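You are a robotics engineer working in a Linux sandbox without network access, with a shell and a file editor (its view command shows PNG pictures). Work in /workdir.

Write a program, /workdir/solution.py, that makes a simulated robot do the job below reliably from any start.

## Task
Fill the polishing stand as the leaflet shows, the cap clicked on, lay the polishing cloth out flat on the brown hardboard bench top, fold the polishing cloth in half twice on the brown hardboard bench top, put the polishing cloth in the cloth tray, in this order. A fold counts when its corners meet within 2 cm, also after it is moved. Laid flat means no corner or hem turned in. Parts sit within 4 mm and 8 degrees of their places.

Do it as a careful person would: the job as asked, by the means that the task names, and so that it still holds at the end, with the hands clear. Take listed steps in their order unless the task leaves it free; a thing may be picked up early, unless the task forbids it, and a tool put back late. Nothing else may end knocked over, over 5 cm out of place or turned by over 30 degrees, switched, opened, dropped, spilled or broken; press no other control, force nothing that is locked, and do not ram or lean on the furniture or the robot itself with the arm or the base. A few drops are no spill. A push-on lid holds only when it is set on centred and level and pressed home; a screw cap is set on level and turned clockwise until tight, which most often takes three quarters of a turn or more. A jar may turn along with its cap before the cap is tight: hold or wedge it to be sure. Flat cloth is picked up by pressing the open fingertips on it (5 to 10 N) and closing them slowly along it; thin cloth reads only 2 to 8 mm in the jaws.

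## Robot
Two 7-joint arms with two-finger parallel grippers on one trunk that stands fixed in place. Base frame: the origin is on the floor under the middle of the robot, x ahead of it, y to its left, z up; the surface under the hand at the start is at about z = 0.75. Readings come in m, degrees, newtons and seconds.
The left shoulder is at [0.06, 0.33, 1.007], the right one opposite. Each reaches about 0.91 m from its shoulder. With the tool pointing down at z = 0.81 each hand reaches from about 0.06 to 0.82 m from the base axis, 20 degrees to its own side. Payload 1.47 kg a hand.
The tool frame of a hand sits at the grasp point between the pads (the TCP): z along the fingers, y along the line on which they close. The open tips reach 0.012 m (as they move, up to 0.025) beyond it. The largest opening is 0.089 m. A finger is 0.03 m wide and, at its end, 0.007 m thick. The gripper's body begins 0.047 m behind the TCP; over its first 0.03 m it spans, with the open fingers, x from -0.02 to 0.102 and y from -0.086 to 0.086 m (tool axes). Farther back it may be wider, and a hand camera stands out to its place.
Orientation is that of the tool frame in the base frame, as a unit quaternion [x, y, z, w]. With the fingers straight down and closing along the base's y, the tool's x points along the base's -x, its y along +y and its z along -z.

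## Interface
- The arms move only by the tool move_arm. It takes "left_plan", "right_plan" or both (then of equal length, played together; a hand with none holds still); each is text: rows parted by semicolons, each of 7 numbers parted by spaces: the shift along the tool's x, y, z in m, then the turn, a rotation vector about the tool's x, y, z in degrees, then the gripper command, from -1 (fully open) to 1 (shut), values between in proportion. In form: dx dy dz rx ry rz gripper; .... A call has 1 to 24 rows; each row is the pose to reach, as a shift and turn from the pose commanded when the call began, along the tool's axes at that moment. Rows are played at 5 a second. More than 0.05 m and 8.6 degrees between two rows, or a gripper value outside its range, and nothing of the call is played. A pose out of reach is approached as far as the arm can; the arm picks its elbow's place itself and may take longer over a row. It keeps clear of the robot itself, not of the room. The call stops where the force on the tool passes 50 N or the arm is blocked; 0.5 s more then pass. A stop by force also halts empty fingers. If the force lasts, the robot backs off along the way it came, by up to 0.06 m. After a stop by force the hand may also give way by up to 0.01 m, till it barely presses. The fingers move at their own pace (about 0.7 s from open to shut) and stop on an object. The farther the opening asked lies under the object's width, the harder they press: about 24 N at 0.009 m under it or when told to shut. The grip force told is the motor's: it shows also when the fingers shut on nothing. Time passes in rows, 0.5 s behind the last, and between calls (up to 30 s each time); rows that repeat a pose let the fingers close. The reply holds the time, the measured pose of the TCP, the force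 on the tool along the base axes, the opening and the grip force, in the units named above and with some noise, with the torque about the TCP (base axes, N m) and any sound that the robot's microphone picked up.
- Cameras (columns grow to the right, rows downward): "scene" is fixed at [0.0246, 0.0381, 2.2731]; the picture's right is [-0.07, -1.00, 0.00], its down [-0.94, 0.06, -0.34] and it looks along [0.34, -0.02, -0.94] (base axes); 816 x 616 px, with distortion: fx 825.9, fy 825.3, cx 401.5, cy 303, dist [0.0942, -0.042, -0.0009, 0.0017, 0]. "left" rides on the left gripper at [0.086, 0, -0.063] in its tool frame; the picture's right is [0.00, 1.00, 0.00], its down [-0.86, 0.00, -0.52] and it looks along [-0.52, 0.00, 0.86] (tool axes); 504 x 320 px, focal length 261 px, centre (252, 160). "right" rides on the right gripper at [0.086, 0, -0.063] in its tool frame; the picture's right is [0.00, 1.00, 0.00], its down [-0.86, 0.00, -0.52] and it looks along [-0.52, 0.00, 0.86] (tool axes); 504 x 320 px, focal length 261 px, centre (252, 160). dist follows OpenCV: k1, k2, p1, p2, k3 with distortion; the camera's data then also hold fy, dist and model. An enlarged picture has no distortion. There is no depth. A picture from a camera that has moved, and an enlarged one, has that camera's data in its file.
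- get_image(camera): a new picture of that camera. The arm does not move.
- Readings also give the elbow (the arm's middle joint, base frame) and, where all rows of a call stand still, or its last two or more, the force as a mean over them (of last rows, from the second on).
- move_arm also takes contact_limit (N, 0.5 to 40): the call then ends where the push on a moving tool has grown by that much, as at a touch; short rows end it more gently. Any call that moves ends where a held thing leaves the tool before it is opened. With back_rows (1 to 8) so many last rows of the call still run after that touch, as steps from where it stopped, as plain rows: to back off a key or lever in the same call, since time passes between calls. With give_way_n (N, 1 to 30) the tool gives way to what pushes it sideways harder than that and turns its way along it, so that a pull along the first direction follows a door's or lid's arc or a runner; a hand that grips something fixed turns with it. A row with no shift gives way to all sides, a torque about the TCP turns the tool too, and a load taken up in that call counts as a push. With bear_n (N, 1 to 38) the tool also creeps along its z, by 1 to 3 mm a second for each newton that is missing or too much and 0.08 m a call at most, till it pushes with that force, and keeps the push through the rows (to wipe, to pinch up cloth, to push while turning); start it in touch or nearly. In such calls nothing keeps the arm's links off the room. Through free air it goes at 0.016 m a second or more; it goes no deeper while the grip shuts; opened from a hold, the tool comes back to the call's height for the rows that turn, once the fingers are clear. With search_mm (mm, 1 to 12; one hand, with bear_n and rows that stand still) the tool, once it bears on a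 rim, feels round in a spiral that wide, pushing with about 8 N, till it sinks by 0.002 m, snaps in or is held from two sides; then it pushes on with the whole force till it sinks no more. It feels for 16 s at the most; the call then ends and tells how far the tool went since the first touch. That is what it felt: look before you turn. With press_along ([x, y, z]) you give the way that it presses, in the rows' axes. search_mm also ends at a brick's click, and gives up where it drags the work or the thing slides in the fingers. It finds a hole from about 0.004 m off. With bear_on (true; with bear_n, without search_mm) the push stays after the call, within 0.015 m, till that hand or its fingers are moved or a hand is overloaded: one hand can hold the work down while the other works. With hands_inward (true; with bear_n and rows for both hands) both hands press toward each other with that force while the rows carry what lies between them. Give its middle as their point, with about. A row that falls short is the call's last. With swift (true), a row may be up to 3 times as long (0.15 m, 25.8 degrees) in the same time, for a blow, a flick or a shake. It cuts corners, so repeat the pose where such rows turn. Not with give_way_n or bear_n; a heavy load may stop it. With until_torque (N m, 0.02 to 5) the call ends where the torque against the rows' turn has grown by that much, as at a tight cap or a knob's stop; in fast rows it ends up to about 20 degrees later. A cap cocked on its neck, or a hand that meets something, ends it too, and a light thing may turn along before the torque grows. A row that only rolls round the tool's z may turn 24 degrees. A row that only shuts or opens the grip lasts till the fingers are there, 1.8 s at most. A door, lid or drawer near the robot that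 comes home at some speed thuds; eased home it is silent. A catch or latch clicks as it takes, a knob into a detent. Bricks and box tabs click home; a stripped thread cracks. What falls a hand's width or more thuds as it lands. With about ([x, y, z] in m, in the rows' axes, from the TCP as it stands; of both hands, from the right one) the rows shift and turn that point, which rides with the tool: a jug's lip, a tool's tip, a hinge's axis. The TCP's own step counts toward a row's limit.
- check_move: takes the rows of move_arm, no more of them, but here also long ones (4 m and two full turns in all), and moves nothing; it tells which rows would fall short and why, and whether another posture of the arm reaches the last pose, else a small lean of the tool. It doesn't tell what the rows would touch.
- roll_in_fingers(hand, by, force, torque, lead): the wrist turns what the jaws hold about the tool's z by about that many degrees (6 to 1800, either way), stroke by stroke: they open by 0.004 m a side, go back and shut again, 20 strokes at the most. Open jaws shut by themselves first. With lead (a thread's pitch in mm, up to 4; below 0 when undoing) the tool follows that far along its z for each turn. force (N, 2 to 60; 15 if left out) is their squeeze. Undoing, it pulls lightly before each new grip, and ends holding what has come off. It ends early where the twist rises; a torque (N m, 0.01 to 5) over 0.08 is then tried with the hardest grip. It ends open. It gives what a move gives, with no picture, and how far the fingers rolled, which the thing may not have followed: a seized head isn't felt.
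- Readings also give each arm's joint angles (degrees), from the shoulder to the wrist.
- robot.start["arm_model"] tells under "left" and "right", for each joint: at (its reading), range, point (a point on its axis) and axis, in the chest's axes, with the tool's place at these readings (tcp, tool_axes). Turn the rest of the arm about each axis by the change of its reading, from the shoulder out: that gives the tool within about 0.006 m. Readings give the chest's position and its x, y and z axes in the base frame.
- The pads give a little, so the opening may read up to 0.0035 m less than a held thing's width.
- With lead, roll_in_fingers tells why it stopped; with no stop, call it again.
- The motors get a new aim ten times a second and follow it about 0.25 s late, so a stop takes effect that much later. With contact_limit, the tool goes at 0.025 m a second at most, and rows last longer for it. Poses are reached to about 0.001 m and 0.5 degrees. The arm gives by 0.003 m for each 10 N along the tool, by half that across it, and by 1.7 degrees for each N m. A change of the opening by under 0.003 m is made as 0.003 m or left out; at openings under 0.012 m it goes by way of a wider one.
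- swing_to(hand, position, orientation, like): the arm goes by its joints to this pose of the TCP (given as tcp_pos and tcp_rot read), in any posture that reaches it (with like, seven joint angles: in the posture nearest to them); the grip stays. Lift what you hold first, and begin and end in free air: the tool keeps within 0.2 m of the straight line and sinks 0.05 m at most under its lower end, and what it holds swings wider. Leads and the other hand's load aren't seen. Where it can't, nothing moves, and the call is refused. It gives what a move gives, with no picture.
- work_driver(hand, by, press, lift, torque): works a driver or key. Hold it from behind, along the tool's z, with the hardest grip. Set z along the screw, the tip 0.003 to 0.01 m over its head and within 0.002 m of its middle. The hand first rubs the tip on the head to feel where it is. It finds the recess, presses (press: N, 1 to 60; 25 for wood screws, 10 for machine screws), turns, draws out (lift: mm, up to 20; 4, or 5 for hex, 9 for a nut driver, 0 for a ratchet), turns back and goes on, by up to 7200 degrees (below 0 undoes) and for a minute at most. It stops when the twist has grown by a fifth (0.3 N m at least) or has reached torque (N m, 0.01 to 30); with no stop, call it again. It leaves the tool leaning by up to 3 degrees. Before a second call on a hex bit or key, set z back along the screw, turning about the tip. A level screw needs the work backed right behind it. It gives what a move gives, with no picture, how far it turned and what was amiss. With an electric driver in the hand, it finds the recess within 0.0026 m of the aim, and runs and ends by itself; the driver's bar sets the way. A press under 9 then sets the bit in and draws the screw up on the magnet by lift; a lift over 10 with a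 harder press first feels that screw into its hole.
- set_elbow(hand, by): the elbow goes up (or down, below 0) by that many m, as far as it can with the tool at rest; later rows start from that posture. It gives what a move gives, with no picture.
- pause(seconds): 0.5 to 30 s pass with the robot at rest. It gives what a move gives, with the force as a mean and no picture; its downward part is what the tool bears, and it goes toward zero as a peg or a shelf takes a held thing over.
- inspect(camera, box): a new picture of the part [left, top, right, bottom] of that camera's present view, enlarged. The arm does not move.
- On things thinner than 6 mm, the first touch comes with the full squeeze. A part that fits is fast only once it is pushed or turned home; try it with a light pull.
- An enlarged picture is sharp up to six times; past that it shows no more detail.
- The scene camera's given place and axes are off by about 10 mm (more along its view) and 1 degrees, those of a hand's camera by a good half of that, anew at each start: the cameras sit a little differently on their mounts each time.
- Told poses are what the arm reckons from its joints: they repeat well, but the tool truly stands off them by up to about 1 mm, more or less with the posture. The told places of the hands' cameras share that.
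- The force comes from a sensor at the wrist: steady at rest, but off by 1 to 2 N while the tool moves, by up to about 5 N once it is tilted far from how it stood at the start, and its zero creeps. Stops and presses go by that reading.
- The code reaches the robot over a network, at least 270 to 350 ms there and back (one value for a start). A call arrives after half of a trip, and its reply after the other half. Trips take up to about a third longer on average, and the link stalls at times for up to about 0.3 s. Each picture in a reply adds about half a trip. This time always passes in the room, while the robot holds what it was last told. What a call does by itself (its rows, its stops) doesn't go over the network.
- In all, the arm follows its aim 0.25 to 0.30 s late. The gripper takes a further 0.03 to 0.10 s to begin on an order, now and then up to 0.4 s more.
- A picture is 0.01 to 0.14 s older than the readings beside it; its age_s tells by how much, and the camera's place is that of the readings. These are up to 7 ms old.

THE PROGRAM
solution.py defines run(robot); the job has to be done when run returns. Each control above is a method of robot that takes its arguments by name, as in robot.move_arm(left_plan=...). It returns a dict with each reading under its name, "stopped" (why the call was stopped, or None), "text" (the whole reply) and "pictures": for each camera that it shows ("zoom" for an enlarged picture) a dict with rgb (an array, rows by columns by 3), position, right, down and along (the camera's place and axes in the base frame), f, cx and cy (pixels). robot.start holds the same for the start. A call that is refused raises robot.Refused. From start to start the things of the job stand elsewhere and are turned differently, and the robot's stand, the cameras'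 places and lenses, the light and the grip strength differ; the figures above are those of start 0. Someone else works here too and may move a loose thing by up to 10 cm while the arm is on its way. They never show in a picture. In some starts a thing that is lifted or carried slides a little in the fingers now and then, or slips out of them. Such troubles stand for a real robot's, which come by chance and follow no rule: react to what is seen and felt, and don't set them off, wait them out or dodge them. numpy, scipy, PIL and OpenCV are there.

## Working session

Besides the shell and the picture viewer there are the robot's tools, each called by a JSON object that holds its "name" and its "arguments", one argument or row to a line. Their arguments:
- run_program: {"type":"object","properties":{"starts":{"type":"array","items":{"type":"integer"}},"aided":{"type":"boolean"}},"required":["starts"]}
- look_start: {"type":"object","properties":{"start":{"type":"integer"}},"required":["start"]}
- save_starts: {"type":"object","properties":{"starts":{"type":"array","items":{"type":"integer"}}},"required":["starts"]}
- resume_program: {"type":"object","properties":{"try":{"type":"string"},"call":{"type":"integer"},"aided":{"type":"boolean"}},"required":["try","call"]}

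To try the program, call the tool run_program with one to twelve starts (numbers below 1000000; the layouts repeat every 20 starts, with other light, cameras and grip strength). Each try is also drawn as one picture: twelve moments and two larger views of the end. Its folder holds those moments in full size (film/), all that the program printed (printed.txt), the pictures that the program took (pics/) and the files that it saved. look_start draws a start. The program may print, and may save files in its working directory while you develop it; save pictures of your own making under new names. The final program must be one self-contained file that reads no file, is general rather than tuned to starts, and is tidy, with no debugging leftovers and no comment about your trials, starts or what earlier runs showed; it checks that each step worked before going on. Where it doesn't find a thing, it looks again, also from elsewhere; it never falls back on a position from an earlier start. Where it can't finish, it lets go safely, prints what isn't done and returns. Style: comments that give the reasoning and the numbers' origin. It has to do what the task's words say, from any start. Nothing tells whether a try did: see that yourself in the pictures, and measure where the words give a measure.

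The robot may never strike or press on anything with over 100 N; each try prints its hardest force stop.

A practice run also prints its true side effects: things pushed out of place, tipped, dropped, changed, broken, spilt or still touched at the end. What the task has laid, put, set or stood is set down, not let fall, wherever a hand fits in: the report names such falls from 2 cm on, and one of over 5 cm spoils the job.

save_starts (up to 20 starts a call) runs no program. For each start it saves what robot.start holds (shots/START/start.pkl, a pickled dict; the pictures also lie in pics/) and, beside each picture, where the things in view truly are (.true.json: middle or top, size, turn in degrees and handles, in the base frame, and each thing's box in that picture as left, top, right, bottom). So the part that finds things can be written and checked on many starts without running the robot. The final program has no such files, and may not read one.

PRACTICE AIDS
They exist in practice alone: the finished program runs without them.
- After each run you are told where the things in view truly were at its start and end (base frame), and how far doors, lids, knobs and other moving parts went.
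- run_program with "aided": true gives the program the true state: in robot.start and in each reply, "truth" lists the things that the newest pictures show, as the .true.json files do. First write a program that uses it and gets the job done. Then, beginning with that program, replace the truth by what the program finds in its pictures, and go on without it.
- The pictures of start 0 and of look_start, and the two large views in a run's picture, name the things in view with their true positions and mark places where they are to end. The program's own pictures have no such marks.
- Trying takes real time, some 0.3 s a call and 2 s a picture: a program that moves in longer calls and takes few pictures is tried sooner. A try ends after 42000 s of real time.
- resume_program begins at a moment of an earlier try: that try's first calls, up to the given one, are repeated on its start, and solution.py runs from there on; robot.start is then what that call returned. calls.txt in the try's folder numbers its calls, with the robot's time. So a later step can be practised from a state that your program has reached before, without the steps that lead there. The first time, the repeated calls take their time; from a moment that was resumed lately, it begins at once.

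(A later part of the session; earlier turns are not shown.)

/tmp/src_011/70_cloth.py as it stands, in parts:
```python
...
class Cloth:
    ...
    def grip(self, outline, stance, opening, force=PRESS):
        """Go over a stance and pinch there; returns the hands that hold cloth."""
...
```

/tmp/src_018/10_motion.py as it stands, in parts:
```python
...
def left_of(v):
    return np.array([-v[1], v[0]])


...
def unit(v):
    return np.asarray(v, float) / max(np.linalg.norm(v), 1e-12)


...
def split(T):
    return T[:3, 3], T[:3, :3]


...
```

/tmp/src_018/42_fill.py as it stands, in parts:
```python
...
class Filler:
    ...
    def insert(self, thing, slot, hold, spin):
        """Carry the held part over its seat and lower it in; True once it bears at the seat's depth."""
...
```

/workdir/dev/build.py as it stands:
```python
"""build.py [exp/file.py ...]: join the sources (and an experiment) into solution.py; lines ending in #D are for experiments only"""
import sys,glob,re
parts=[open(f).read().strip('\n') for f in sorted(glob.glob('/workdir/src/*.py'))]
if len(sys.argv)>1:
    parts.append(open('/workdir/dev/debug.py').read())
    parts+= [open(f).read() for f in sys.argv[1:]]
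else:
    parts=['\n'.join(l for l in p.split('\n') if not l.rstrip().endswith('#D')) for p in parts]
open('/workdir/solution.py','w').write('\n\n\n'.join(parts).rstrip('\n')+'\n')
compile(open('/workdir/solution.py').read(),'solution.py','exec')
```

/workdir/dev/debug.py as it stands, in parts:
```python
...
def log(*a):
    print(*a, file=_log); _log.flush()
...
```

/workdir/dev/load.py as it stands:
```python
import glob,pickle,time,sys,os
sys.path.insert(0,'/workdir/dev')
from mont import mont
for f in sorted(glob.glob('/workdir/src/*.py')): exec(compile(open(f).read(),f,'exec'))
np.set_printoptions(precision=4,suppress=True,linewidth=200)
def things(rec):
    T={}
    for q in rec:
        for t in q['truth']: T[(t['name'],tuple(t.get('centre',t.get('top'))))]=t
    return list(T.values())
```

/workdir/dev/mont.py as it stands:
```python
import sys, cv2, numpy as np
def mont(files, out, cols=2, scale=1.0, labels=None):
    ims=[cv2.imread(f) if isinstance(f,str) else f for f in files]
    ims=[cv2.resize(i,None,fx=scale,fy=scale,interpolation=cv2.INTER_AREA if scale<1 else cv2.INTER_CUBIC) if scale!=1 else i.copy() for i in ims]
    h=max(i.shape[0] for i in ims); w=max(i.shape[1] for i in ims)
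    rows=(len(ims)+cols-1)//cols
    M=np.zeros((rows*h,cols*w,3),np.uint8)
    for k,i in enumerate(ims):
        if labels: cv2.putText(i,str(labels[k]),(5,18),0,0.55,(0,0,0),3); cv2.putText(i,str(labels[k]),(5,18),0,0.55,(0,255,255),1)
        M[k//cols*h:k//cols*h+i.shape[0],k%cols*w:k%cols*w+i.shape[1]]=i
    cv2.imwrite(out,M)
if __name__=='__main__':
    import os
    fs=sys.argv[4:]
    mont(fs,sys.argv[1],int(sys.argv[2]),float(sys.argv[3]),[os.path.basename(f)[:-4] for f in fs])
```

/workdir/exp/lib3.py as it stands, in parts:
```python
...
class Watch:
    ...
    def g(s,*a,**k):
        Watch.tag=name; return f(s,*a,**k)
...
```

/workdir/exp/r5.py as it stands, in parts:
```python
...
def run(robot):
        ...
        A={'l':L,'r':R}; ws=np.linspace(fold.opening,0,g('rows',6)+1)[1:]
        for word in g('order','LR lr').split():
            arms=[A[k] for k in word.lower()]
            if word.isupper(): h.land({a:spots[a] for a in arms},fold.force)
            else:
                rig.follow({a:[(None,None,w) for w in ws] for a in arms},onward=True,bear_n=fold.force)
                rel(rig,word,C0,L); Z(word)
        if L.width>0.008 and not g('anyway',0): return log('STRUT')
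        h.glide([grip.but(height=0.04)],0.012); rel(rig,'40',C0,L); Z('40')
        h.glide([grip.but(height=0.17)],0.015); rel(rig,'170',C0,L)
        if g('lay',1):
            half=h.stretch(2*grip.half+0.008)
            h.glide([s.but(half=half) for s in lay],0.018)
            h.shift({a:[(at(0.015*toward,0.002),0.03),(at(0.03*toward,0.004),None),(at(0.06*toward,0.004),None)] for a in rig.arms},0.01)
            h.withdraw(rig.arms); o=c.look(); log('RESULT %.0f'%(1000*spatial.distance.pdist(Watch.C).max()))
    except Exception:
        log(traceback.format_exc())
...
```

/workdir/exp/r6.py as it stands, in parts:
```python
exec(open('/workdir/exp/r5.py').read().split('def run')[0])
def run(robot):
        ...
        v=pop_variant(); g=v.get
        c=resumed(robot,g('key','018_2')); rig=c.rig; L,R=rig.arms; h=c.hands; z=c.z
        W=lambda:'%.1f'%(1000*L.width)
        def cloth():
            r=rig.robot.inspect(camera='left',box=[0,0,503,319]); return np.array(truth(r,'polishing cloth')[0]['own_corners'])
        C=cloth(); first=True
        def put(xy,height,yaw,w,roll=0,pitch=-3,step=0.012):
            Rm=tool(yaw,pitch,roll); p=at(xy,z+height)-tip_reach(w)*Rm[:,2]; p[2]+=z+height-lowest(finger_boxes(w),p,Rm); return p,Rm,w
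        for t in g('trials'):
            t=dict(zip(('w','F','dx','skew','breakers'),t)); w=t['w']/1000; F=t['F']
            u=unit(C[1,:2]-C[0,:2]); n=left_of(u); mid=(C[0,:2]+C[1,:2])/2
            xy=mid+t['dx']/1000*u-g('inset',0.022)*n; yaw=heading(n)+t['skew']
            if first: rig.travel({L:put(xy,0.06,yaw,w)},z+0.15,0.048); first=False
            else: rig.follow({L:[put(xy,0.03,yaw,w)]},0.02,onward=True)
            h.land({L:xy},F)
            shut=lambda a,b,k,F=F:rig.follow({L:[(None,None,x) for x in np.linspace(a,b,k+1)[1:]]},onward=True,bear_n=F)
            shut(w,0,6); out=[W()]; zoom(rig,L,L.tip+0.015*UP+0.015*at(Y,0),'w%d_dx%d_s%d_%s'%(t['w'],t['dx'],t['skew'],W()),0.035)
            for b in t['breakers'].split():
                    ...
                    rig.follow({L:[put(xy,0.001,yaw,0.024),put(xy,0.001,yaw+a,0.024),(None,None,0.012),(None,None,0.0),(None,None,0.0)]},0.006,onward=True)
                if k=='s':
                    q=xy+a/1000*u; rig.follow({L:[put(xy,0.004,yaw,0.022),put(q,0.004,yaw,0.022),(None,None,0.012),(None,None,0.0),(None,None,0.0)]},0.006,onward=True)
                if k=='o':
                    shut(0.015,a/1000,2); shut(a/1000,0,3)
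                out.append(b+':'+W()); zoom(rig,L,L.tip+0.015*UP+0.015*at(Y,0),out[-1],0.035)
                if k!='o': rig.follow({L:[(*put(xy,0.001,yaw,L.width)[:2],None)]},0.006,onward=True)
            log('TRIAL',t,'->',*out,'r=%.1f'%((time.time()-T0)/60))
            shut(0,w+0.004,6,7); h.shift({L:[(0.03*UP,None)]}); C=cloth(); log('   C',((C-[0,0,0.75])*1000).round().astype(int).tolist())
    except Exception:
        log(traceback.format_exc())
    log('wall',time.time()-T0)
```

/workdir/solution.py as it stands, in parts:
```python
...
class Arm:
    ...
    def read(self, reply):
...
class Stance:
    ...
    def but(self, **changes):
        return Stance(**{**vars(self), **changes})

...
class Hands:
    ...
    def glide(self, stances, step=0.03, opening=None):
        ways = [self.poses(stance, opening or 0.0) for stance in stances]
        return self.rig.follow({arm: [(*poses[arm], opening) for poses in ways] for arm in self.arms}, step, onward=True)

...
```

```bash
cd /workdir && cat > dev/lastn.sh <<'E'
#!/bin/bash
# lastn.sh n [cols]: logs and pictures of the n newest tries
D=$(ls -d /workdir/runs/* | tail -$1); for d in $D; do echo "== $d"; cut -c1-200 $d/log.txt | grep -v "^\['stopped\|^tray \[\|   T \|differs\|LOOK heap"; done
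python3 - ${2:-5} $D <<'Q'
import sys,glob,cv2,numpy as np
sys.path.insert(0,'/workdir/dev'); from mont import mont
F=[f for d in sys.argv[2:] for f in sorted(glob.glob(d+'/z_*.png'))+sorted(glob.glob(d+'/top_*.png')) if 'heap' not in f]
I=[cv2.imread(f) for f in F]; I=[cv2.resize(i,(int(i.shape[1]*220/i.shape[0]),220),interpolation=cv2.INTER_AREA) for i in I]
if F: mont(I,'/tmp/m.png',int(sys.argv[1]),1.0,[f.split('/')[-2][:3]+' '+f.split('/')[-1][:-4] for f in F])
Q
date
E
bash dev/lastn.sh 2 4
```

```text
== /workdir/runs/023_start2
VARIANT order='L l R r'
  TRUE open 0.52 top 16 sides 308 13 310 10 diag 320 299 at [[-156, 85, 3], [152, 72, 3], [163, 65, 1], [-147, 81, 1]]
  fold angle 1 to 0 start 0.230 [ 90.7308 -89.2692] [-3. -3.] [0.4392 0.1134] [ 0.4407 -0.003 ]
   D l [[33, 13, -1], [-33, 17, 1], [-24, 17, 0], [33, 12, 0]] top 22 w 15.1 74.0 r=0.9
   D r [[31, -15, -1], [-31, -3, 1], [-24, -5, 0], [28, -13, 0]] top 38 w 15.1 4.0 r=2.8
STRUT
== /workdir/runs/024_start2
VARIANT order='LR l r'
  TRUE open 0.52 top 16 sides 308 13 310 10 diag 320 299 at [[-156, 85, 3], [152, 72, 3], [163, 65, 1], [-147, 81, 1]]
  fold angle 1 to 0 start 0.230 [ 90.7308 -89.2692] [-3. -3.] [0.4392 0.1134] [ 0.4407 -0.003 ]
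   D l [[34, 18, -1], [-32, 14, 1], [-25, 18, 0], [34, 17, 0]] top 22 w 16.0 75.6 r=1.4
   D r [[29, -7, -1], [-30, -4, 1], [-24, -1, 0], [28, -5, 0]] top 29 w 15.7 4.3 r=2.7
STRUT
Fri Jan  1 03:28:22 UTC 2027
```

View /tmp/m.png

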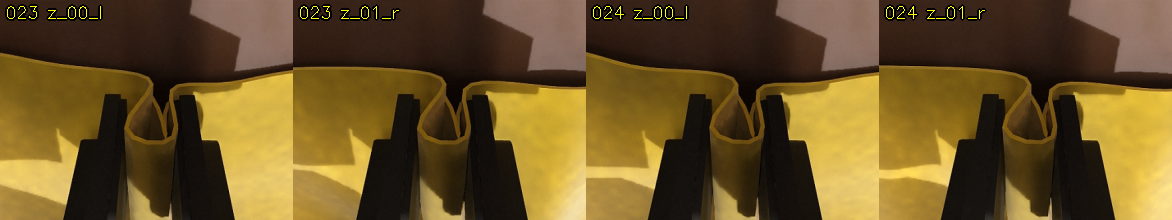

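```bash
cd /workdir && python3 - <<'E'
s=open('exp/r6.py').read()
s=s.replace("        for t in g('trials'):\n","        for k_,t in enumerate(g('trials')):\n").replace("            shut(0,w+0.004,6,7)","            if k_==len(g('trials'))-1: break\n            shut(0,w+0.004,6,7)")
s=s.replace("exec(open('/workdir/exp/r5.py').read().split('def run')[0])",open('exp/r5.py').read().split('def run')[0])
open('exp/r6.py','w').write(s)
E
cat > dev/queue.txt <<'E'
trials=[(75,10,0,0,'r25 y25')]
trials=[(75,10,5,0,'o25 s6 y25 r25')]
trials=[(75,10,5,15,'r-25 y25')]
trials=[(62,10,5,0,'y25 r25')]
E
python3 dev/build.py exp/lib3.py exp/lib4.py exp/r6.py && python3 -c "import ast;ast.parse(open('solution.py').read())"
```

```text
(no output)
```

{"name": "resume_program", "arguments": {
  "try": "018_start2",
  "call": 291,
  "aided": true
}}

```text
start 2: the program ran to its end; ended at 660 s after 12 calls; force stops 1, the hardest at 85 N; side effects: polish cloth is still touched; picture: runs/025_start2/film.png
truly, at the start (base frame, m): compound bar middle [0.384, 0.306, 0.78], turned 156.0 degrees; compound bar middle [0.293, 0.133, 0.78], turned -13.0 degrees; compound bar middle [0.417, 0.435, 0.78], turned -173.0 degrees; compound bar middle [0.439, 0.339, 0.78], turned 47.0 degrees; felt wheel middle [0.284, 0.351, 0.76], turned 2.0 degrees; felt wheel middle [0.262, 0.441, 0.76], turned 70.0 degrees; felt wheel middle [0.357, 0.238, 0.76], turned 174.0 degrees; felt wheel middle [0.421, 0.231, 0.76], turned 72.0 degrees; alloy polish middle [0.274, 0.597, 0.795], turned 76.0 degrees; polish cap middle [0.362, 0.391, 0.758], turned -22.0 degrees; polishing cloth middle [0.411, 0.026, 0.769], its own corners [[0.511, 0.065, 0.751], [0.498, -0.041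, 0.751], [0.397, -0.094, 0.751], [0.267, 0.09, 0.751]], 34% lying open; brown hardboard bench top top [0.6, 0.06, 0.75], turned -90.0 degrees; polish tray top [0.493, -0.309, 0.754], turned -114.0 degrees; cloth tray middle [0.493, -0.309, 0.765], turned -114.0 degrees; polishing stand middle [0.535, 0.395, 0.769], turned -90.0 degrees; leaflet middle [0.741, 0.331, 0.883], turned -96.0 degrees
truly, at the end (base frame, m): compound bar middle [0.572, 0.489, 0.788], turned 178.0 degrees; compound bar middle [0.571, 0.446, 0.788], turned 179.0 degrees; compound bar middle [0.57, 0.404, 0.788], turned -92.0 degrees; compound bar middle [0.569, 0.363, 0.788], turned 179.0 degrees; felt wheel middle [0.505, 0.482, 0.768], turned 10.0 degrees; felt wheel middle [0.5, 0.319, 0.768], turned 88.0 degrees; felt wheel middle [0.505, 0.428, 0.768], turned -173.0 degrees; felt wheel middle [0.503, 0.374, 0.768], turned 127.0 degrees; alloy polish middle [0.565, 0.313, 0.803], turned -35.0 degrees; polish cap middle [0.565, 0.313, 0.844], turned -35.0 degrees; polishing cloth middle [0.445, 0.079, 0.755], its own corners [[0.328, 0.162, 0.752], [0.552, 0.175, 0.753], [0.575, 0.165, 0.751], [0.316, 0.147, 0.751]], 45% lying open; brown hardboard bench top top [0.6, 0.06, 0.75], turned -90.0 degrees; polish tray top [0.493, -0.309, 0.754], turned -114.0 degrees; polishing stand middle [0.538, 0.399, 0.769], turned -92.0 degrees; leaflet middle [0.741, 0.331, 0.883], turned -96.0 degrees; cloth tray middle [0.493, -0.309, 0.765], turned -114.0 degrees
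```

{"name": "resume_program", "arguments": {
  "try": "018_start2",
  "call": 291,
  "aided": true
}}

```text
start 2: the program ran to its end; ended at 669 s after 18 calls; force stops 0; side effects: polish cloth is still touched; picture: runs/026_start2/film.png
truly, at the start (base frame, m): compound bar middle [0.384, 0.306, 0.78], turned 156.0 degrees; compound bar middle [0.293, 0.133, 0.78], turned -13.0 degrees; compound bar middle [0.417, 0.435, 0.78], turned -173.0 degrees; compound bar middle [0.439, 0.339, 0.78], turned 47.0 degrees; felt wheel middle [0.284, 0.351, 0.76], turned 2.0 degrees; felt wheel middle [0.262, 0.441, 0.76], turned 70.0 degrees; felt wheel middle [0.357, 0.238, 0.76], turned 174.0 degrees; felt wheel middle [0.421, 0.231, 0.76], turned 72.0 degrees; alloy polish middle [0.274, 0.597, 0.795], turned 76.0 degrees; polish cap middle [0.362, 0.391, 0.758], turned -22.0 degrees; polishing cloth middle [0.411, 0.026, 0.769], its own corners [[0.511, 0.065, 0.751], [0.498, -0.041, 0.751], [0.397, -0.094, 0.751], [0.267, 0.09, 0.751]], 34% lying open; brown hardboard bench top top [0.6, 0.06, 0.75], turned -90.0 degrees; polish tray top [0.493, -0.309, 0.754], turned -114.0 degrees; cloth tray middle [0.493, -0.309, 0.765], turned -114.0 degrees; polishing stand middle [0.535, 0.395, 0.769], turned -90.0 degrees; leaflet middle [0.741, 0.331, 0.883], turned -96.0 degrees
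truly, at the end (base frame, m): compound bar middle [0.572, 0.489, 0.788], turned 178.0 degrees; compound bar middle [0.571, 0.446, 0.788], turned 179.0 degrees; compound bar middle [0.57, 0.404, 0.788], turned -92.0 degrees; compound bar middle [0.569, 0.363, 0.788], turned 179.0 degrees; felt wheel middle [0.505, 0.482, 0.768], turned 10.0 degrees; felt wheel middle [0.5, 0.319, 0.768], turned 88.0 degrees; felt wheel middle [0.505, 0.428, 0.768], turned -173.0 degrees; felt wheel middle [0.503, 0.374, 0.768], turned 127.0 degrees; alloy polish middle [0.565, 0.313, 0.803], turned -35.0 degrees; polish cap middle [0.565, 0.313, 0.844], turned -35.0 degrees; polishing cloth middle [0.435, 0.067, 0.754], its own corners [[0.307, 0.155, 0.753], [0.547, 0.153, 0.752], [0.574, 0.144, 0.751], [0.313, 0.15, 0.751]], 48% lying open; brown hardboard bench top top [0.6, 0.06, 0.75], turned -90.0 degrees; polish tray top [0.493, -0.309, 0.754], turned -114.0 degrees; polishing stand middle [0.538, 0.399, 0.769], turned -92.0 degrees; leaflet middle [0.741, 0.331, 0.883], turned -96.0 degrees; cloth tray middle [0.493, -0.309, 0.765], turned -114.0 degrees
```

{"name": "resume_program", "arguments": {
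  "try": "018_start2",
  "call": 291,
  "aided": true
}}

```text
start 2: the program ran to its end; ended at 660 s after 9 calls; force stops 0; side effects: polish cloth is still touched; picture: runs/027_start2/film.png
truly, at the start (base frame, m): compound bar middle [0.384, 0.306, 0.78], turned 156.0 degrees; compound bar middle [0.293, 0.133, 0.78], turned -13.0 degrees; compound bar middle [0.417, 0.435, 0.78], turned -173.0 degrees; compound bar middle [0.439, 0.339, 0.78], turned 47.0 degrees; felt wheel middle [0.284, 0.351, 0.76], turned 2.0 degrees; felt wheel middle [0.262, 0.441, 0.76], turned 70.0 degrees; felt wheel middle [0.357, 0.238, 0.76], turned 174.0 degrees; felt wheel middle [0.421, 0.231, 0.76], turned 72.0 degrees; alloy polish middle [0.274, 0.597, 0.795], turned 76.0 degrees; polish cap middle [0.362, 0.391, 0.758], turned -22.0 degrees; polishing cloth middle [0.411, 0.026, 0.769], its own corners [[0.511, 0.065, 0.751], [0.498, -0.041, 0.751], [0.397, -0.094, 0.751], [0.267, 0.09, 0.751]], 34% lying open; brown hardboard bench top top [0.6, 0.06, 0.75], turned -90.0 degrees; polish tray top [0.493, -0.309, 0.754], turned -114.0 degrees; cloth tray middle [0.493, -0.309, 0.765], turned -114.0 degrees; polishing stand middle [0.535, 0.395, 0.769], turned -90.0 degrees; leaflet middle [0.741, 0.331, 0.883], turned -96.0 degrees
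truly, at the end (base frame, m): compound bar middle [0.572, 0.489, 0.788], turned 178.0 degrees; compound bar middle [0.571, 0.446, 0.788], turned 179.0 degrees; compound bar middle [0.57, 0.404, 0.788], turned -92.0 degrees; compound bar middle [0.569, 0.363, 0.788], turned 179.0 degrees; felt wheel middle [0.505, 0.482, 0.768], turned 10.0 degrees; felt wheel middle [0.5, 0.319, 0.768], turned 88.0 degrees; felt wheel middle [0.505, 0.428, 0.768], turned -173.0 degrees; felt wheel middle [0.503, 0.374, 0.768], turned 127.0 degrees; alloy polish middle [0.565, 0.313, 0.803], turned -35.0 degrees; polish cap middle [0.565, 0.313, 0.844], turned -35.0 degrees; polishing cloth middle [0.44, 0.074, 0.755], its own corners [[0.327, 0.176, 0.756], [0.548, 0.151, 0.752], [0.575, 0.14, 0.751], [0.328, 0.167, 0.751]], 46% lying open; brown hardboard bench top top [0.6, 0.06, 0.75], turned -90.0 degrees; polish tray top [0.493, -0.309, 0.754], turned -114.0 degrees; polishing stand middle [0.538, 0.399, 0.769], turned -92.0 degrees; leaflet middle [0.741, 0.331, 0.883], turned -96.0 degrees; cloth tray middle [0.493, -0.309, 0.765], turned -114.0 degrees
```

{"name": "resume_program", "arguments": {
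  "try": "018_start2",
  "call": 291,
  "aided": true
}}

```text
start 2: the program ran to its end; ended at 649 s after 6 calls; force stops 0; side effects: polish cloth is still touched; picture: runs/028_start2/film.png
truly, at the start (base frame, m): compound bar middle [0.384, 0.306, 0.78], turned 156.0 degrees; compound bar middle [0.293, 0.133, 0.78], turned -13.0 degrees; compound bar middle [0.417, 0.435, 0.78], turned -173.0 degrees; compound bar middle [0.439, 0.339, 0.78], turned 47.0 degrees; felt wheel middle [0.284, 0.351, 0.76], turned 2.0 degrees; felt wheel middle [0.262, 0.441, 0.76], turned 70.0 degrees; felt wheel middle [0.357, 0.238, 0.76], turned 174.0 degrees; felt wheel middle [0.421, 0.231, 0.76], turned 72.0 degrees; alloy polish middle [0.274, 0.597, 0.795], turned 76.0 degrees; polish cap middle [0.362, 0.391, 0.758], turned -22.0 degrees; polishing cloth middle [0.411, 0.026, 0.769], its own corners [[0.511, 0.065, 0.751], [0.498, -0.041, 0.751], [0.397, -0.094, 0.751], [0.267, 0.09, 0.751]], 34% lying open; brown hardboard bench top top [0.6, 0.06, 0.75], turned -90.0 degrees; polish tray top [0.493, -0.309, 0.754], turned -114.0 degrees; cloth tray middle [0.493, -0.309, 0.765], turned -114.0 degrees; polishing stand middle [0.535, 0.395, 0.769], turned -90.0 degrees; leaflet middle [0.741, 0.331, 0.883], turned -96.0 degrees
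truly, at the end (base frame, m): compound bar middle [0.572, 0.489, 0.788], turned 178.0 degrees; compound bar middle [0.571, 0.446, 0.788], turned 179.0 degrees; compound bar middle [0.57, 0.404, 0.788], turned -92.0 degrees; compound bar middle [0.569, 0.363, 0.788], turned 179.0 degrees; felt wheel middle [0.505, 0.482, 0.768], turned 10.0 degrees; felt wheel middle [0.5, 0.319, 0.768], turned 88.0 degrees; felt wheel middle [0.505, 0.428, 0.768], turned -173.0 degrees; felt wheel middle [0.503, 0.374, 0.768], turned 127.0 degrees; alloy polish middle [0.565, 0.313, 0.803], turned -35.0 degrees; polish cap middle [0.565, 0.313, 0.844], turned -35.0 degrees; polishing cloth middle [0.437, 0.07, 0.753], its own corners [[0.313, 0.161, 0.753], [0.553, 0.154, 0.754], [0.569, 0.15, 0.751], [0.316, 0.153, 0.751]], 47% lying open; brown hardboard bench top top [0.6, 0.06, 0.75], turned -90.0 degrees; polish tray top [0.493, -0.309, 0.754], turned -114.0 degrees; polishing stand middle [0.538, 0.399, 0.769], turned -92.0 degrees; leaflet middle [0.741, 0.331, 0.883], turned -96.0 degrees; cloth tray middle [0.493, -0.309, 0.765], turned -114.0 degrees
```

```bash
cd /workdir && bash dev/lastn.sh 4 5
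```

```text
== /workdir/runs/025_start2
VARIANT trials=[(75,10,0,0,'r25 y25')]
   STOP call 12 stopped in row 4 (left hand): the force on the tool passed its limit at 85 N (the readings are from after the 
TRIAL {'w': 75, 'F': 10, 'dx': 0, 'skew': 0, 'breakers': 'r25 y25'} -> 16.0 r25:9.5 y25:7.9 r=3.4
wall 203.88878202438354
== /workdir/runs/026_start2
VARIANT trials=[(75,10,5,0,'o25 s6 y25 r25')]
TRIAL {'w': 75, 'F': 10, 'dx': 5, 'skew': 0, 'breakers': 'o25 s6 y25 r25'} -> 15.1 o25:14.8 s6:15.1 y25:14.8 r25:14.8 r=5.9
wall 351.89639496803284
== /workdir/runs/027_start2
VARIANT trials=[(75,10,5,15,'r-25 y25')]
TRIAL {'w': 75, 'F': 10, 'dx': 5, 'skew': 15, 'breakers': 'r-25 y25'} -> 14.0 r-25:4.0 r=3.9
wall 235.1620602607727
== /workdir/runs/028_start2
VARIANT trials=[(62,10,5,0,'y25 r25')]
TRIAL {'w': 62, 'F': 10, 'dx': 5, 'skew': 0, 'breakers': 'y25 r25'} -> 4.0 r=1.2
wall 74.9422996044159
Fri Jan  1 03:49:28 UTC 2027
```

View /tmp/m.png

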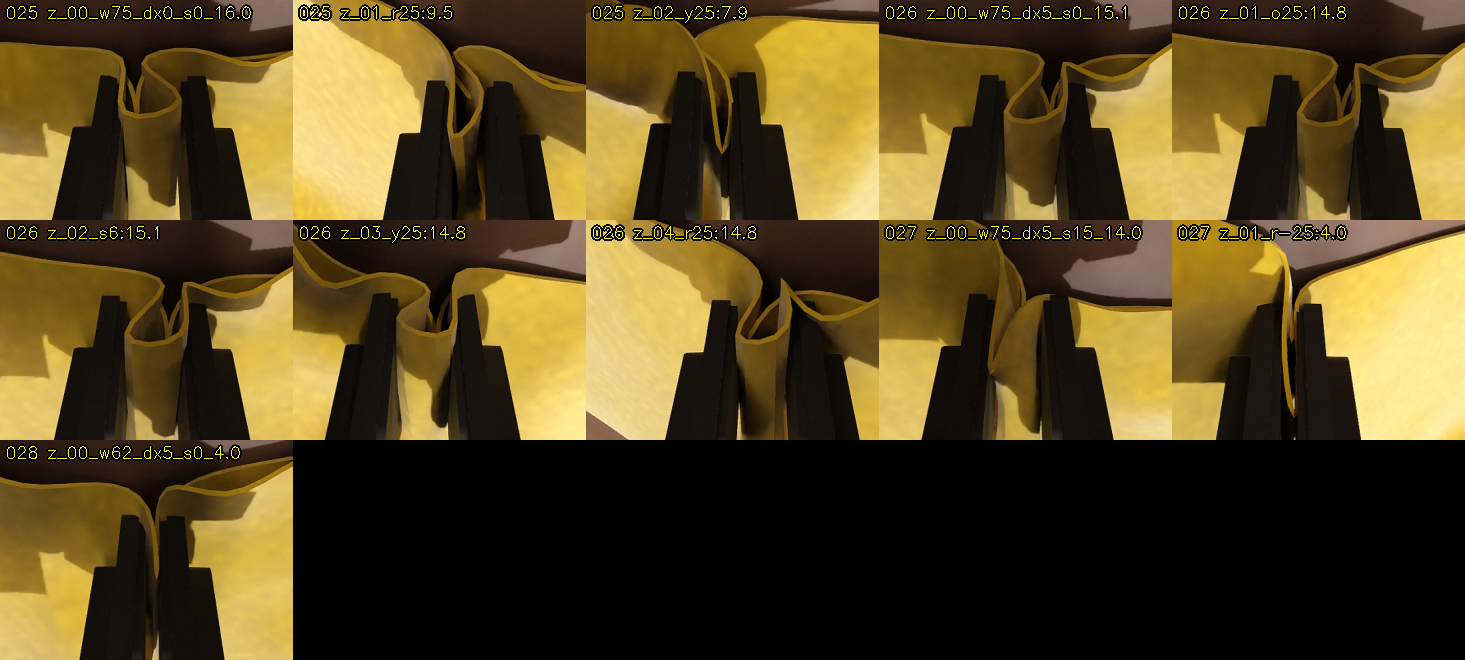

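```bash
cd /workdir && python3 - <<'E'
s=open('exp/r5.py').read()
s=s.replace("        h.glide([grip.but(height=0.04)]","        if not g('lift',1): return\n        h.glide([grip.but(height=0.04)]")
open('exp/r5.py','w').write(s)
E
cat > dev/queue.txt <<'E'
opening=0.062
opening=0.062,bias=0.0,lift=0
opening=0.062,bias=0.012,lift=0
opening=0.054,force=20,lift=0
E
python3 dev/build.py exp/lib3.py exp/lib4.py exp/r5.py && python3 -c "import ast;ast.parse(open('solution.py').read())"
```

```text
(no output)
```

{"name": "resume_program", "arguments": {
  "try": "018_start2",
  "call": 291,
  "aided": true
}}

```text
start 2: the program ran to its end; ended at 654 s after 10 calls; force stops 0; side effects: polish cloth is still touched; picture: runs/029_start2/film.png
truly, at the start (base frame, m): compound bar middle [0.384, 0.306, 0.78], turned 156.0 degrees; compound bar middle [0.293, 0.133, 0.78], turned -13.0 degrees; compound bar middle [0.417, 0.435, 0.78], turned -173.0 degrees; compound bar middle [0.439, 0.339, 0.78], turned 47.0 degrees; felt wheel middle [0.284, 0.351, 0.76], turned 2.0 degrees; felt wheel middle [0.262, 0.441, 0.76], turned 70.0 degrees; felt wheel middle [0.357, 0.238, 0.76], turned 174.0 degrees; felt wheel middle [0.421, 0.231, 0.76], turned 72.0 degrees; alloy polish middle [0.274, 0.597, 0.795], turned 76.0 degrees; polish cap middle [0.362, 0.391, 0.758], turned -22.0 degrees; polishing cloth middle [0.411, 0.026, 0.769], its own corners [[0.511, 0.065, 0.751], [0.498, -0.041, 0.751], [0.397, -0.094, 0.751], [0.267, 0.09, 0.751]], 34% lying open; brown hardboard bench top top [0.6, 0.06, 0.75], turned -90.0 degrees; polish tray top [0.493, -0.309, 0.754], turned -114.0 degrees; cloth tray middle [0.493, -0.309, 0.765], turned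 -114.0 degrees; polishing stand middle [0.535, 0.395, 0.769], turned -90.0 degrees; leaflet middle [0.741, 0.331, 0.883], turned -96.0 degrees
truly, at the end (base frame, m): compound bar middle [0.572, 0.489, 0.788], turned 178.0 degrees; compound bar middle [0.571, 0.446, 0.788], turned 179.0 degrees; compound bar middle [0.57, 0.404, 0.788], turned -92.0 degrees; compound bar middle [0.569, 0.363, 0.788], turned 179.0 degrees; felt wheel middle [0.505, 0.482, 0.768], turned 10.0 degrees; felt wheel middle [0.5, 0.319, 0.768], turned 88.0 degrees; felt wheel middle [0.505, 0.428, 0.768], turned -173.0 degrees; felt wheel middle [0.503, 0.374, 0.768], turned 127.0 degrees; alloy polish middle [0.565, 0.313, 0.803], turned -35.0 degrees; polish cap middle [0.565, 0.313, 0.844], turned -35.0 degrees; polishing cloth middle [0.44, 0.058, 0.753], its own corners [[0.308, 0.142, 0.753], [0.568, 0.123, 0.753], [0.582, 0.12, 0.751], [0.313, 0.138, 0.751]], 45% lying open; brown hardboard bench top top [0.6, 0.06, 0.75], turned -90.0 degrees; polishing stand middle [0.538, 0.399, 0.769], turned -92.0 degrees; cloth tray middle [0.493, -0.309, 0.765], turned -114.0 degrees; leaflet middle [0.741, 0.331, 0.883], turned -96.0 degrees
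```

{"name": "resume_program", "arguments": {
  "try": "018_start2",
  "call": 291,
  "aided": true
}}

```text
start 2: the program ran to its end; ended at 658 s after 10 calls; force stops 0; side effects: polish cloth is still touched; picture: runs/030_start2/film.png
truly, at the start (base frame, m): compound bar middle [0.384, 0.306, 0.78], turned 156.0 degrees; compound bar middle [0.293, 0.133, 0.78], turned -13.0 degrees; compound bar middle [0.417, 0.435, 0.78], turned -173.0 degrees; compound bar middle [0.439, 0.339, 0.78], turned 47.0 degrees; felt wheel middle [0.284, 0.351, 0.76], turned 2.0 degrees; felt wheel middle [0.262, 0.441, 0.76], turned 70.0 degrees; felt wheel middle [0.357, 0.238, 0.76], turned 174.0 degrees; felt wheel middle [0.421, 0.231, 0.76], turned 72.0 degrees; alloy polish middle [0.274, 0.597, 0.795], turned 76.0 degrees; polish cap middle [0.362, 0.391, 0.758], turned -22.0 degrees; polishing cloth middle [0.411, 0.026, 0.769], its own corners [[0.511, 0.065, 0.751], [0.498, -0.041, 0.751], [0.397, -0.094, 0.751], [0.267, 0.09, 0.751]], 34% lying open; brown hardboard bench top top [0.6, 0.06, 0.75], turned -90.0 degrees; polish tray top [0.493, -0.309, 0.754], turned -114.0 degrees; cloth tray middle [0.493, -0.309, 0.765], turned -114.0 degrees; polishing stand middle [0.535, 0.395, 0.769], turned -90.0 degrees; leaflet middle [0.741, 0.331, 0.883], turned -96.0 degrees
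truly, at the end (base frame, m): compound bar middle [0.572, 0.489, 0.788], turned 178.0 degrees; compound bar middle [0.571, 0.446, 0.788], turned 179.0 degrees; compound bar middle [0.57, 0.404, 0.788], turned -92.0 degrees; compound bar middle [0.569, 0.363, 0.788], turned 179.0 degrees; felt wheel middle [0.505, 0.482, 0.768], turned 10.0 degrees; felt wheel middle [0.5, 0.319, 0.768], turned 88.0 degrees; felt wheel middle [0.505, 0.428, 0.768], turned -173.0 degrees; felt wheel middle [0.503, 0.374, 0.768], turned 127.0 degrees; alloy polish middle [0.565, 0.313, 0.803], turned -35.0 degrees; polish cap middle [0.565, 0.313, 0.844], turned -35.0 degrees; polishing cloth middle [0.439, 0.057, 0.753], its own corners [[0.301, 0.138, 0.753], [0.569, 0.122, 0.754], [0.587, 0.116, 0.751], [0.31, 0.136, 0.751]], 45% lying open; brown hardboard bench top top [0.6, 0.06, 0.75], turned -90.0 degrees; polishing stand middle [0.538, 0.399, 0.769], turned -92.0 degrees; cloth tray middle [0.493, -0.309, 0.765], turned -114.0 degrees; leaflet middle [0.741, 0.331, 0.883], turned -96.0 degrees
```

{"name": "resume_program", "arguments": {
  "try": "018_start2",
  "call": 291,
  "aided": true
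}}

```text
start 2: the program ran to its end; ended at 658 s after 10 calls; force stops 0; side effects: polish cloth is still touched; picture: runs/031_start2/film.png
truly, at the start (base frame, m): compound bar middle [0.384, 0.306, 0.78], turned 156.0 degrees; compound bar middle [0.293, 0.133, 0.78], turned -13.0 degrees; compound bar middle [0.417, 0.435, 0.78], turned -173.0 degrees; compound bar middle [0.439, 0.339, 0.78], turned 47.0 degrees; felt wheel middle [0.284, 0.351, 0.76], turned 2.0 degrees; felt wheel middle [0.262, 0.441, 0.76], turned 70.0 degrees; felt wheel middle [0.357, 0.238, 0.76], turned 174.0 degrees; felt wheel middle [0.421, 0.231, 0.76], turned 72.0 degrees; alloy polish middle [0.274, 0.597, 0.795], turned 76.0 degrees; polish cap middle [0.362, 0.391, 0.758], turned -22.0 degrees; polishing cloth middle [0.411, 0.026, 0.769], its own corners [[0.511, 0.065, 0.751], [0.498, -0.041, 0.751], [0.397, -0.094, 0.751], [0.267, 0.09, 0.751]], 34% lying open; brown hardboard bench top top [0.6, 0.06, 0.75], turned -90.0 degrees; polish tray top [0.493, -0.309, 0.754], turned -114.0 degrees; cloth tray middle [0.493, -0.309, 0.765], turned -114.0 degrees; polishing stand middle [0.535, 0.395, 0.769], turned -90.0 degrees; leaflet middle [0.741, 0.331, 0.883], turned -96.0 degrees
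truly, at the end (base frame, m): compound bar middle [0.572, 0.489, 0.788], turned 178.0 degrees; compound bar middle [0.571, 0.446, 0.788], turned 179.0 degrees; compound bar middle [0.57, 0.404, 0.788], turned -92.0 degrees; compound bar middle [0.569, 0.363, 0.788], turned 179.0 degrees; felt wheel middle [0.505, 0.482, 0.768], turned 10.0 degrees; felt wheel middle [0.5, 0.319, 0.768], turned 88.0 degrees; felt wheel middle [0.505, 0.428, 0.768], turned -173.0 degrees; felt wheel middle [0.503, 0.374, 0.768], turned 127.0 degrees; alloy polish middle [0.565, 0.313, 0.803], turned -35.0 degrees; polish cap middle [0.565, 0.313, 0.844], turned -35.0 degrees; polishing cloth middle [0.442, 0.057, 0.753], its own corners [[0.304, 0.135, 0.752], [0.566, 0.129, 0.753], [0.578, 0.125, 0.751], [0.312, 0.132, 0.751]], 46% lying open; brown hardboard bench top top [0.6, 0.06, 0.75], turned -90.0 degrees; polishing stand middle [0.538, 0.399, 0.769], turned -92.0 degrees; cloth tray middle [0.493, -0.309, 0.765], turned -114.0 degrees; leaflet middle [0.741, 0.331, 0.883], turned -96.0 degrees
```

{"name": "resume_program", "arguments": {
  "try": "018_start2",
  "call": 291,
  "aided": true
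}}

```text
start 2: the program ran to its end; ended at 659 s after 10 calls; force stops 0; side effects: polish cloth is still touched; picture: runs/032_start2/film.png
truly, at the start (base frame, m): compound bar middle [0.384, 0.306, 0.78], turned 156.0 degrees; compound bar middle [0.293, 0.133, 0.78], turned -13.0 degrees; compound bar middle [0.417, 0.435, 0.78], turned -173.0 degrees; compound bar middle [0.439, 0.339, 0.78], turned 47.0 degrees; felt wheel middle [0.284, 0.351, 0.76], turned 2.0 degrees; felt wheel middle [0.262, 0.441, 0.76], turned 70.0 degrees; felt wheel middle [0.357, 0.238, 0.76], turned 174.0 degrees; felt wheel middle [0.421, 0.231, 0.76], turned 72.0 degrees; alloy polish middle [0.274, 0.597, 0.795], turned 76.0 degrees; polish cap middle [0.362, 0.391, 0.758], turned -22.0 degrees; polishing cloth middle [0.411, 0.026, 0.769], its own corners [[0.511, 0.065, 0.751], [0.498, -0.041, 0.751], [0.397, -0.094, 0.751], [0.267, 0.09, 0.751]], 34% lying open; brown hardboard bench top top [0.6, 0.06, 0.75], turned -90.0 degrees; polish tray top [0.493, -0.309, 0.754], turned -114.0 degrees; cloth tray middle [0.493, -0.309, 0.765], turned -114.0 degrees; polishing stand middle [0.535, 0.395, 0.769], turned -90.0 degrees; leaflet middle [0.741, 0.331, 0.883], turned -96.0 degrees
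truly, at the end (base frame, m): compound bar middle [0.572, 0.489, 0.788], turned 178.0 degrees; compound bar middle [0.571, 0.446, 0.788], turned 179.0 degrees; compound bar middle [0.57, 0.404, 0.788], turned -92.0 degrees; compound bar middle [0.569, 0.363, 0.788], turned 179.0 degrees; felt wheel middle [0.505, 0.482, 0.768], turned 10.0 degrees; felt wheel middle [0.5, 0.319, 0.768], turned 88.0 degrees; felt wheel middle [0.505, 0.428, 0.768], turned -173.0 degrees; felt wheel middle [0.503, 0.374, 0.768], turned 127.0 degrees; alloy polish middle [0.565, 0.313, 0.803], turned -35.0 degrees; polish cap middle [0.565, 0.313, 0.844], turned -35.0 degrees; polishing cloth middle [0.444, 0.057, 0.753], its own corners [[0.306, 0.14, 0.752], [0.571, 0.123, 0.753], [0.597, 0.111, 0.751], [0.314, 0.136, 0.751]], 46% lying open; brown hardboard bench top top [0.6, 0.06, 0.75], turned -90.0 degrees; polishing stand middle [0.538, 0.399, 0.769], turned -92.0 degrees; cloth tray middle [0.493, -0.309, 0.765], turned -114.0 degrees; leaflet middle [0.741, 0.331, 0.883], turned -96.0 degrees
```

```bash
cd /workdir && bash dev/lastn.sh 4 6 | grep -v "fold angle\|TRUE open 0.52"
```

```text
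== /workdir/runs/029_start2
VARIANT opening=0.062
   D lr [[28, 2, 0], [-20, -4, 0], [-17, 0, 0], [24, 2, 0]] top 27 w 8.5 10.4 r=1.3
STRUT
== /workdir/runs/030_start2
VARIANT opening=0.062,bias=0.0,lift=0
   D lr [[21, -2, 0], [-19, -5, 1], [-12, -4, 0], [21, 0, 0]] top 26 w 2.9 4.3 r=2.2
== /workdir/runs/031_start2
VARIANT opening=0.062,bias=0.012,lift=0
   D lr [[24, -5, -1], [-22, 2, 0], [-21, 5, 0], [23, -4, 0]] top 27 w 15.1 5.9 r=2.2
STRUT
== /workdir/runs/032_start2
VARIANT opening=0.054,force=20,lift=0
   D lr [[26, 0, -1], [-17, -4, 0], [-2, -9, 0], [25, 0, 0]] top 26 w 8.5 6.8 r=2.4
STRUT
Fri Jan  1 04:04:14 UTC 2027
```

View /tmp/m.png

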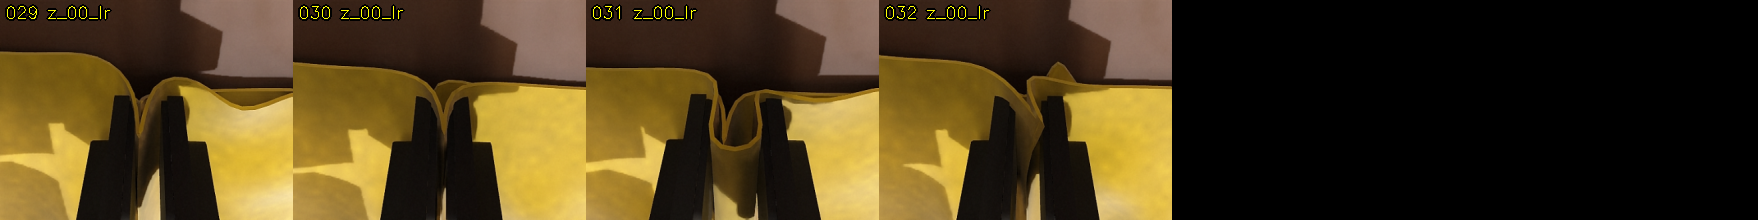

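```bash
cd /workdir && cat dev/looks.py; cat > /tmp/d1.py <<'E'
exec(open('/workdir/dev/load.py').read())
import glob
for d in sorted(glob.glob('/workdir/runs/01[18]_*')):
    try: rec=pickle.load(open(d+'/rec.pkl','rb'))
    except Exception: continue
    L=open(d+'/log.txt').read().split('\n')
    byn={q['n']:q for q in rec}
    def C(line):
        n=int(re.search(r'n=(\d+)',line).group(1))
        c=[t for k in(n,n-1) if k in byn for t in byn[k]['truth'] if t['name']=='polishing cloth']
        return np.array(c[0]['own_corners'])[:,:3] if c else None
    looks=[i for i,l in enumerate(L) if l.startswith('LOOK') and 'n=' in l]
    for a,b in zip(looks,looks[1:]):
        f=[l for l in L[a:b] if 'fold angle' in l]
        if not f or 'area 0.9' not in L[a] and 'area 1.0' not in L[a]: continue
        A,B=C(L[a]),C(L[b])
        if A is None or B is None: continue
        nums=[float(x) for x in re.findall(r'-?\d+\.\d*(?:e-?\d+)?',f[0].split('start')[1])]
        sp=np.array(nums[-4:]).reshape(2,2)
        k=min(range(4),key=lambda k:np.linalg.norm((A[k,:2]+A[(k+1)%4,:2])/2-sp[0]))
        i,j,m,n=[(k+t)%4 for t in range(4)]   # left pair i,j ; right pair n,m
        if B[i,2]<B[j,2]: i,j,m,n=j,i,n,m   # i,n upper
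        u=unit(A[i,:2]-A[j,:2]+A[n,:2]-A[m,:2])
        eL=(sp[0]-(A[i,:2]+A[j,:2])/2)@u; eR=(sp[1]-(A[n,:2]+A[m,:2])/2)@u
        al=unit(B[j,:2]-B[m,:2]); mid=byn[int(re.search(r'n=(\d+)',L[b]).group(1))]
        c=[t for t in mid['truth'] if t['name']=='polishing cloth']; cm=np.array(c[0]['middle'][:2]) if c else None
        out=left_of(al); out=out*np.sign(out@(B[j,:2]-cm)) if cm is not None else out
        D=lambda p,q:np.linalg.norm(A[p]-A[q])*1000
        print(d[-11:],f[0].split('start')[0][12:],'sides L %.0f R %.0f diag %.0f'%(D(i,j),D(n,m),D(i,m)-D(j,n)),'pinch %.1f %.1f'%(1000*eL,1000*eR),'| s %.0f %.0f d %.0f %.0f'%tuple(1000*x for x in((B[i,:2]-B[j,:2])@out,(B[n,:2]-B[m,:2])@out,(B[i,:2]-B[j,:2])@al,(B[n,:2]-B[m,:2])@al)),[l.strip()[:34] for l in L[a:b] if 'pinch l' in l or 'taut' in l])
E
python3 /tmp/d1.py
```

```text
exec(open('/workdir/dev/load.py').read())
def looks(run,n):
    R=pickle.load(open('/workdir/runs/%s_start%d/rec.pkl'%(run,n),'rb')); k=0
    for i,q in enumerate(R):
        if 'tag' in q:
            k+=1; views=[View(r['pic'],r['mount'],r['w'],r['bench']) for r in R[i-1:i+1]]
            c=[t for r in R[i-1:i+1] for t in r['truth'] if t['name']=='polishing cloth']
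            yield k,q['tag'],views,q['z'],(c[0] if c else None),q['site']
def outline(views,z,c):
    m=np.array(c['centre'][:2]); return Outline(views,Chart(m-0.3,m+0.3,0.001),z)Traceback (most recent call last):
  File "/tmp/d1.py", line 26, in <module>
    c=[t for t in mid['truth'] if t['name']=='polishing cloth']; cm=np.array(c[0]['middle'][:2]) if c else None
                                                                             ~~~~^^^^^^^^^^
KeyError: 'middle'
```

```bash
cd /workdir && sed -i "s/\['middle'\]/['centre']/" /tmp/d1.py && python3 /tmp/d1.py
```

```text
011_start15  90 to 90  sides L 278 R 287 diag -16 pinch -1.5 -7.5 | s -18 -11 d -14 -4 ['pinch l w 5.9 r w 2.7', 'taut at 284 pull 1.0 w 2.4 2.7']
/011_start2  94 to 90  sides L 311 R 311 diag -14 pinch 5.5 -2.2 | s 2 11 d -3 -2 ['pinch l w 2.3 r w 2.9', 'taut at 285 pull 1.6 w 2.3 2.3']
/011_start4  -6 to -60  sides L 265 R 292 diag 16 pinch -21.9 -7.5 | s 11 11 d 4 5 ['pinch l w 2.3 r w 2.3', 'taut at 285 pull 2.0 w 2.3 2.3']
/011_start8  4 to -60  sides L 307 R 279 diag 13 pinch 3.3 16.5 | s -11 -15 d -10 -3 ['pinch l w 2.7 r w 2.7', 'taut at 284 pull 1.7 w 2.7 2.5']
/018_start0  -0 to 0  sides L 303 R 314 diag -9 pinch 6.8 2.3 | s 7 7 d -4 -1 ['pinch l w 2.4 r w 2.8', 'taut at 283 pull 0.2 w 2.4 2.8']
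/018_start1  86 to 90  sides L 310 R 309 diag -7 pinch 6.6 4.9 | s 7 -19 d -17 -22 ['pinch l w 2.7 r w 2.5', 'taut at 284 pull 2.2 w 2.7 2.5']
018_start10  92 to 90  sides L 307 R 314 diag 11 pinch 5.4 6.5 | s 12 12 d 1 6 ['pinch l w 2.7 r w 6.7', 'taut at 285 pull 0.3 w 2.7 2.7']
018_start10  -86 to -75  sides L 308 R 315 diag -14 pinch 5.9 4.4 | s -1 10 d -10 -3 ['pinch l w 2.4 r w 2.7', 'taut at 283 pull 0.4 w 2.4 2.4']
018_start11  1 to 0  sides L 313 R 311 diag -7 pinch 3.5 -0.8 | s 7 11 d -3 0 ['pinch l w 2.9 r w 2.9', 'taut at 285 pull 1.4 w 2.9 2.3']
018_start11  -2 to 0  sides L 306 R 309 diag -13 pinch 6.1 4.7 | s -12 10 d -8 -2 ['pinch l w 2.3 r w 6.5', 'taut at 283 pull 1.3 w 2.3 2.3']
/018_start2  2 to 0  sides L 316 R 312 diag 16 pinch 4.1 4.7 | s 6 8 d 8 11 ['pinch l w 2.3 r w 2.3', 'taut at 285 pull 0.5 w 2.3 2.3']
/018_start2  4 to 0  sides L 297 R 305 diag 18 pinch 2.9 8.2 | s 4 2 d 4 14 ['pinch l w 2.3 r w 2.3', 'taut at 278 pull -0.2 w 2.3 2.3']
/018_start3  90 to 90  sides L 309 R 314 diag 5 pinch 7.3 7.1 | s 6 -24 d -1 -5 ['pinch l w 2.8 r w 2.3', 'taut at 283 pull 1.4 w 2.8 2.3']
/018_start4  91 to 90  sides L 299 R 314 diag -11 pinch 5.0 2.2 | s 5 13 d 0 0 ['pinch l w 2.3 r w 6.1', 'taut at 289 pull 2.2 w 2.3 2.3']
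/018_start4  89 to 90  sides L 304 R 312 diag 10 pinch 3.0 4.9 | s 7 10 d -1 9 ['pinch l w 2.3 r w 2.3', 'taut at 280 pull 0.8 w 2.3 2.3']
/018_start5  -1 to 0  sides L 310 R 305 diag -2 pinch 6.3 4.8 | s 6 6 d -5 -3 ['pinch l w 2.3 r w 2.8', 'taut at 285 pull 1.6 w 2.3 2.8']
/018_start8  -4 to 0  sides L 312 R 309 diag -2 pinch 6.3 4.7 | s 7 8 d 3 1 ['pinch l w 2.5 r w 2.5', 'taut at 285 pull 0.8 w 2.5 2.5']
/018_start8  6 to 0  sides L 312 R 310 diag -8 pinch 4.4 5.7 | s 6 -0 d -8 -7 ['pinch l w 2.5 r w 2.7', 'taut at 280 pull 2.0 w 2.5 2.7']
/018_start9  -10 to 0  sides L 305 R 311 diag -6 pinch -3.9 -4.4 | s -10 -10 d -1 -4 ['pinch l w 2.9 r w 2.5', 'taut at 282 pull 0.0 w 2.9 2.5']
```

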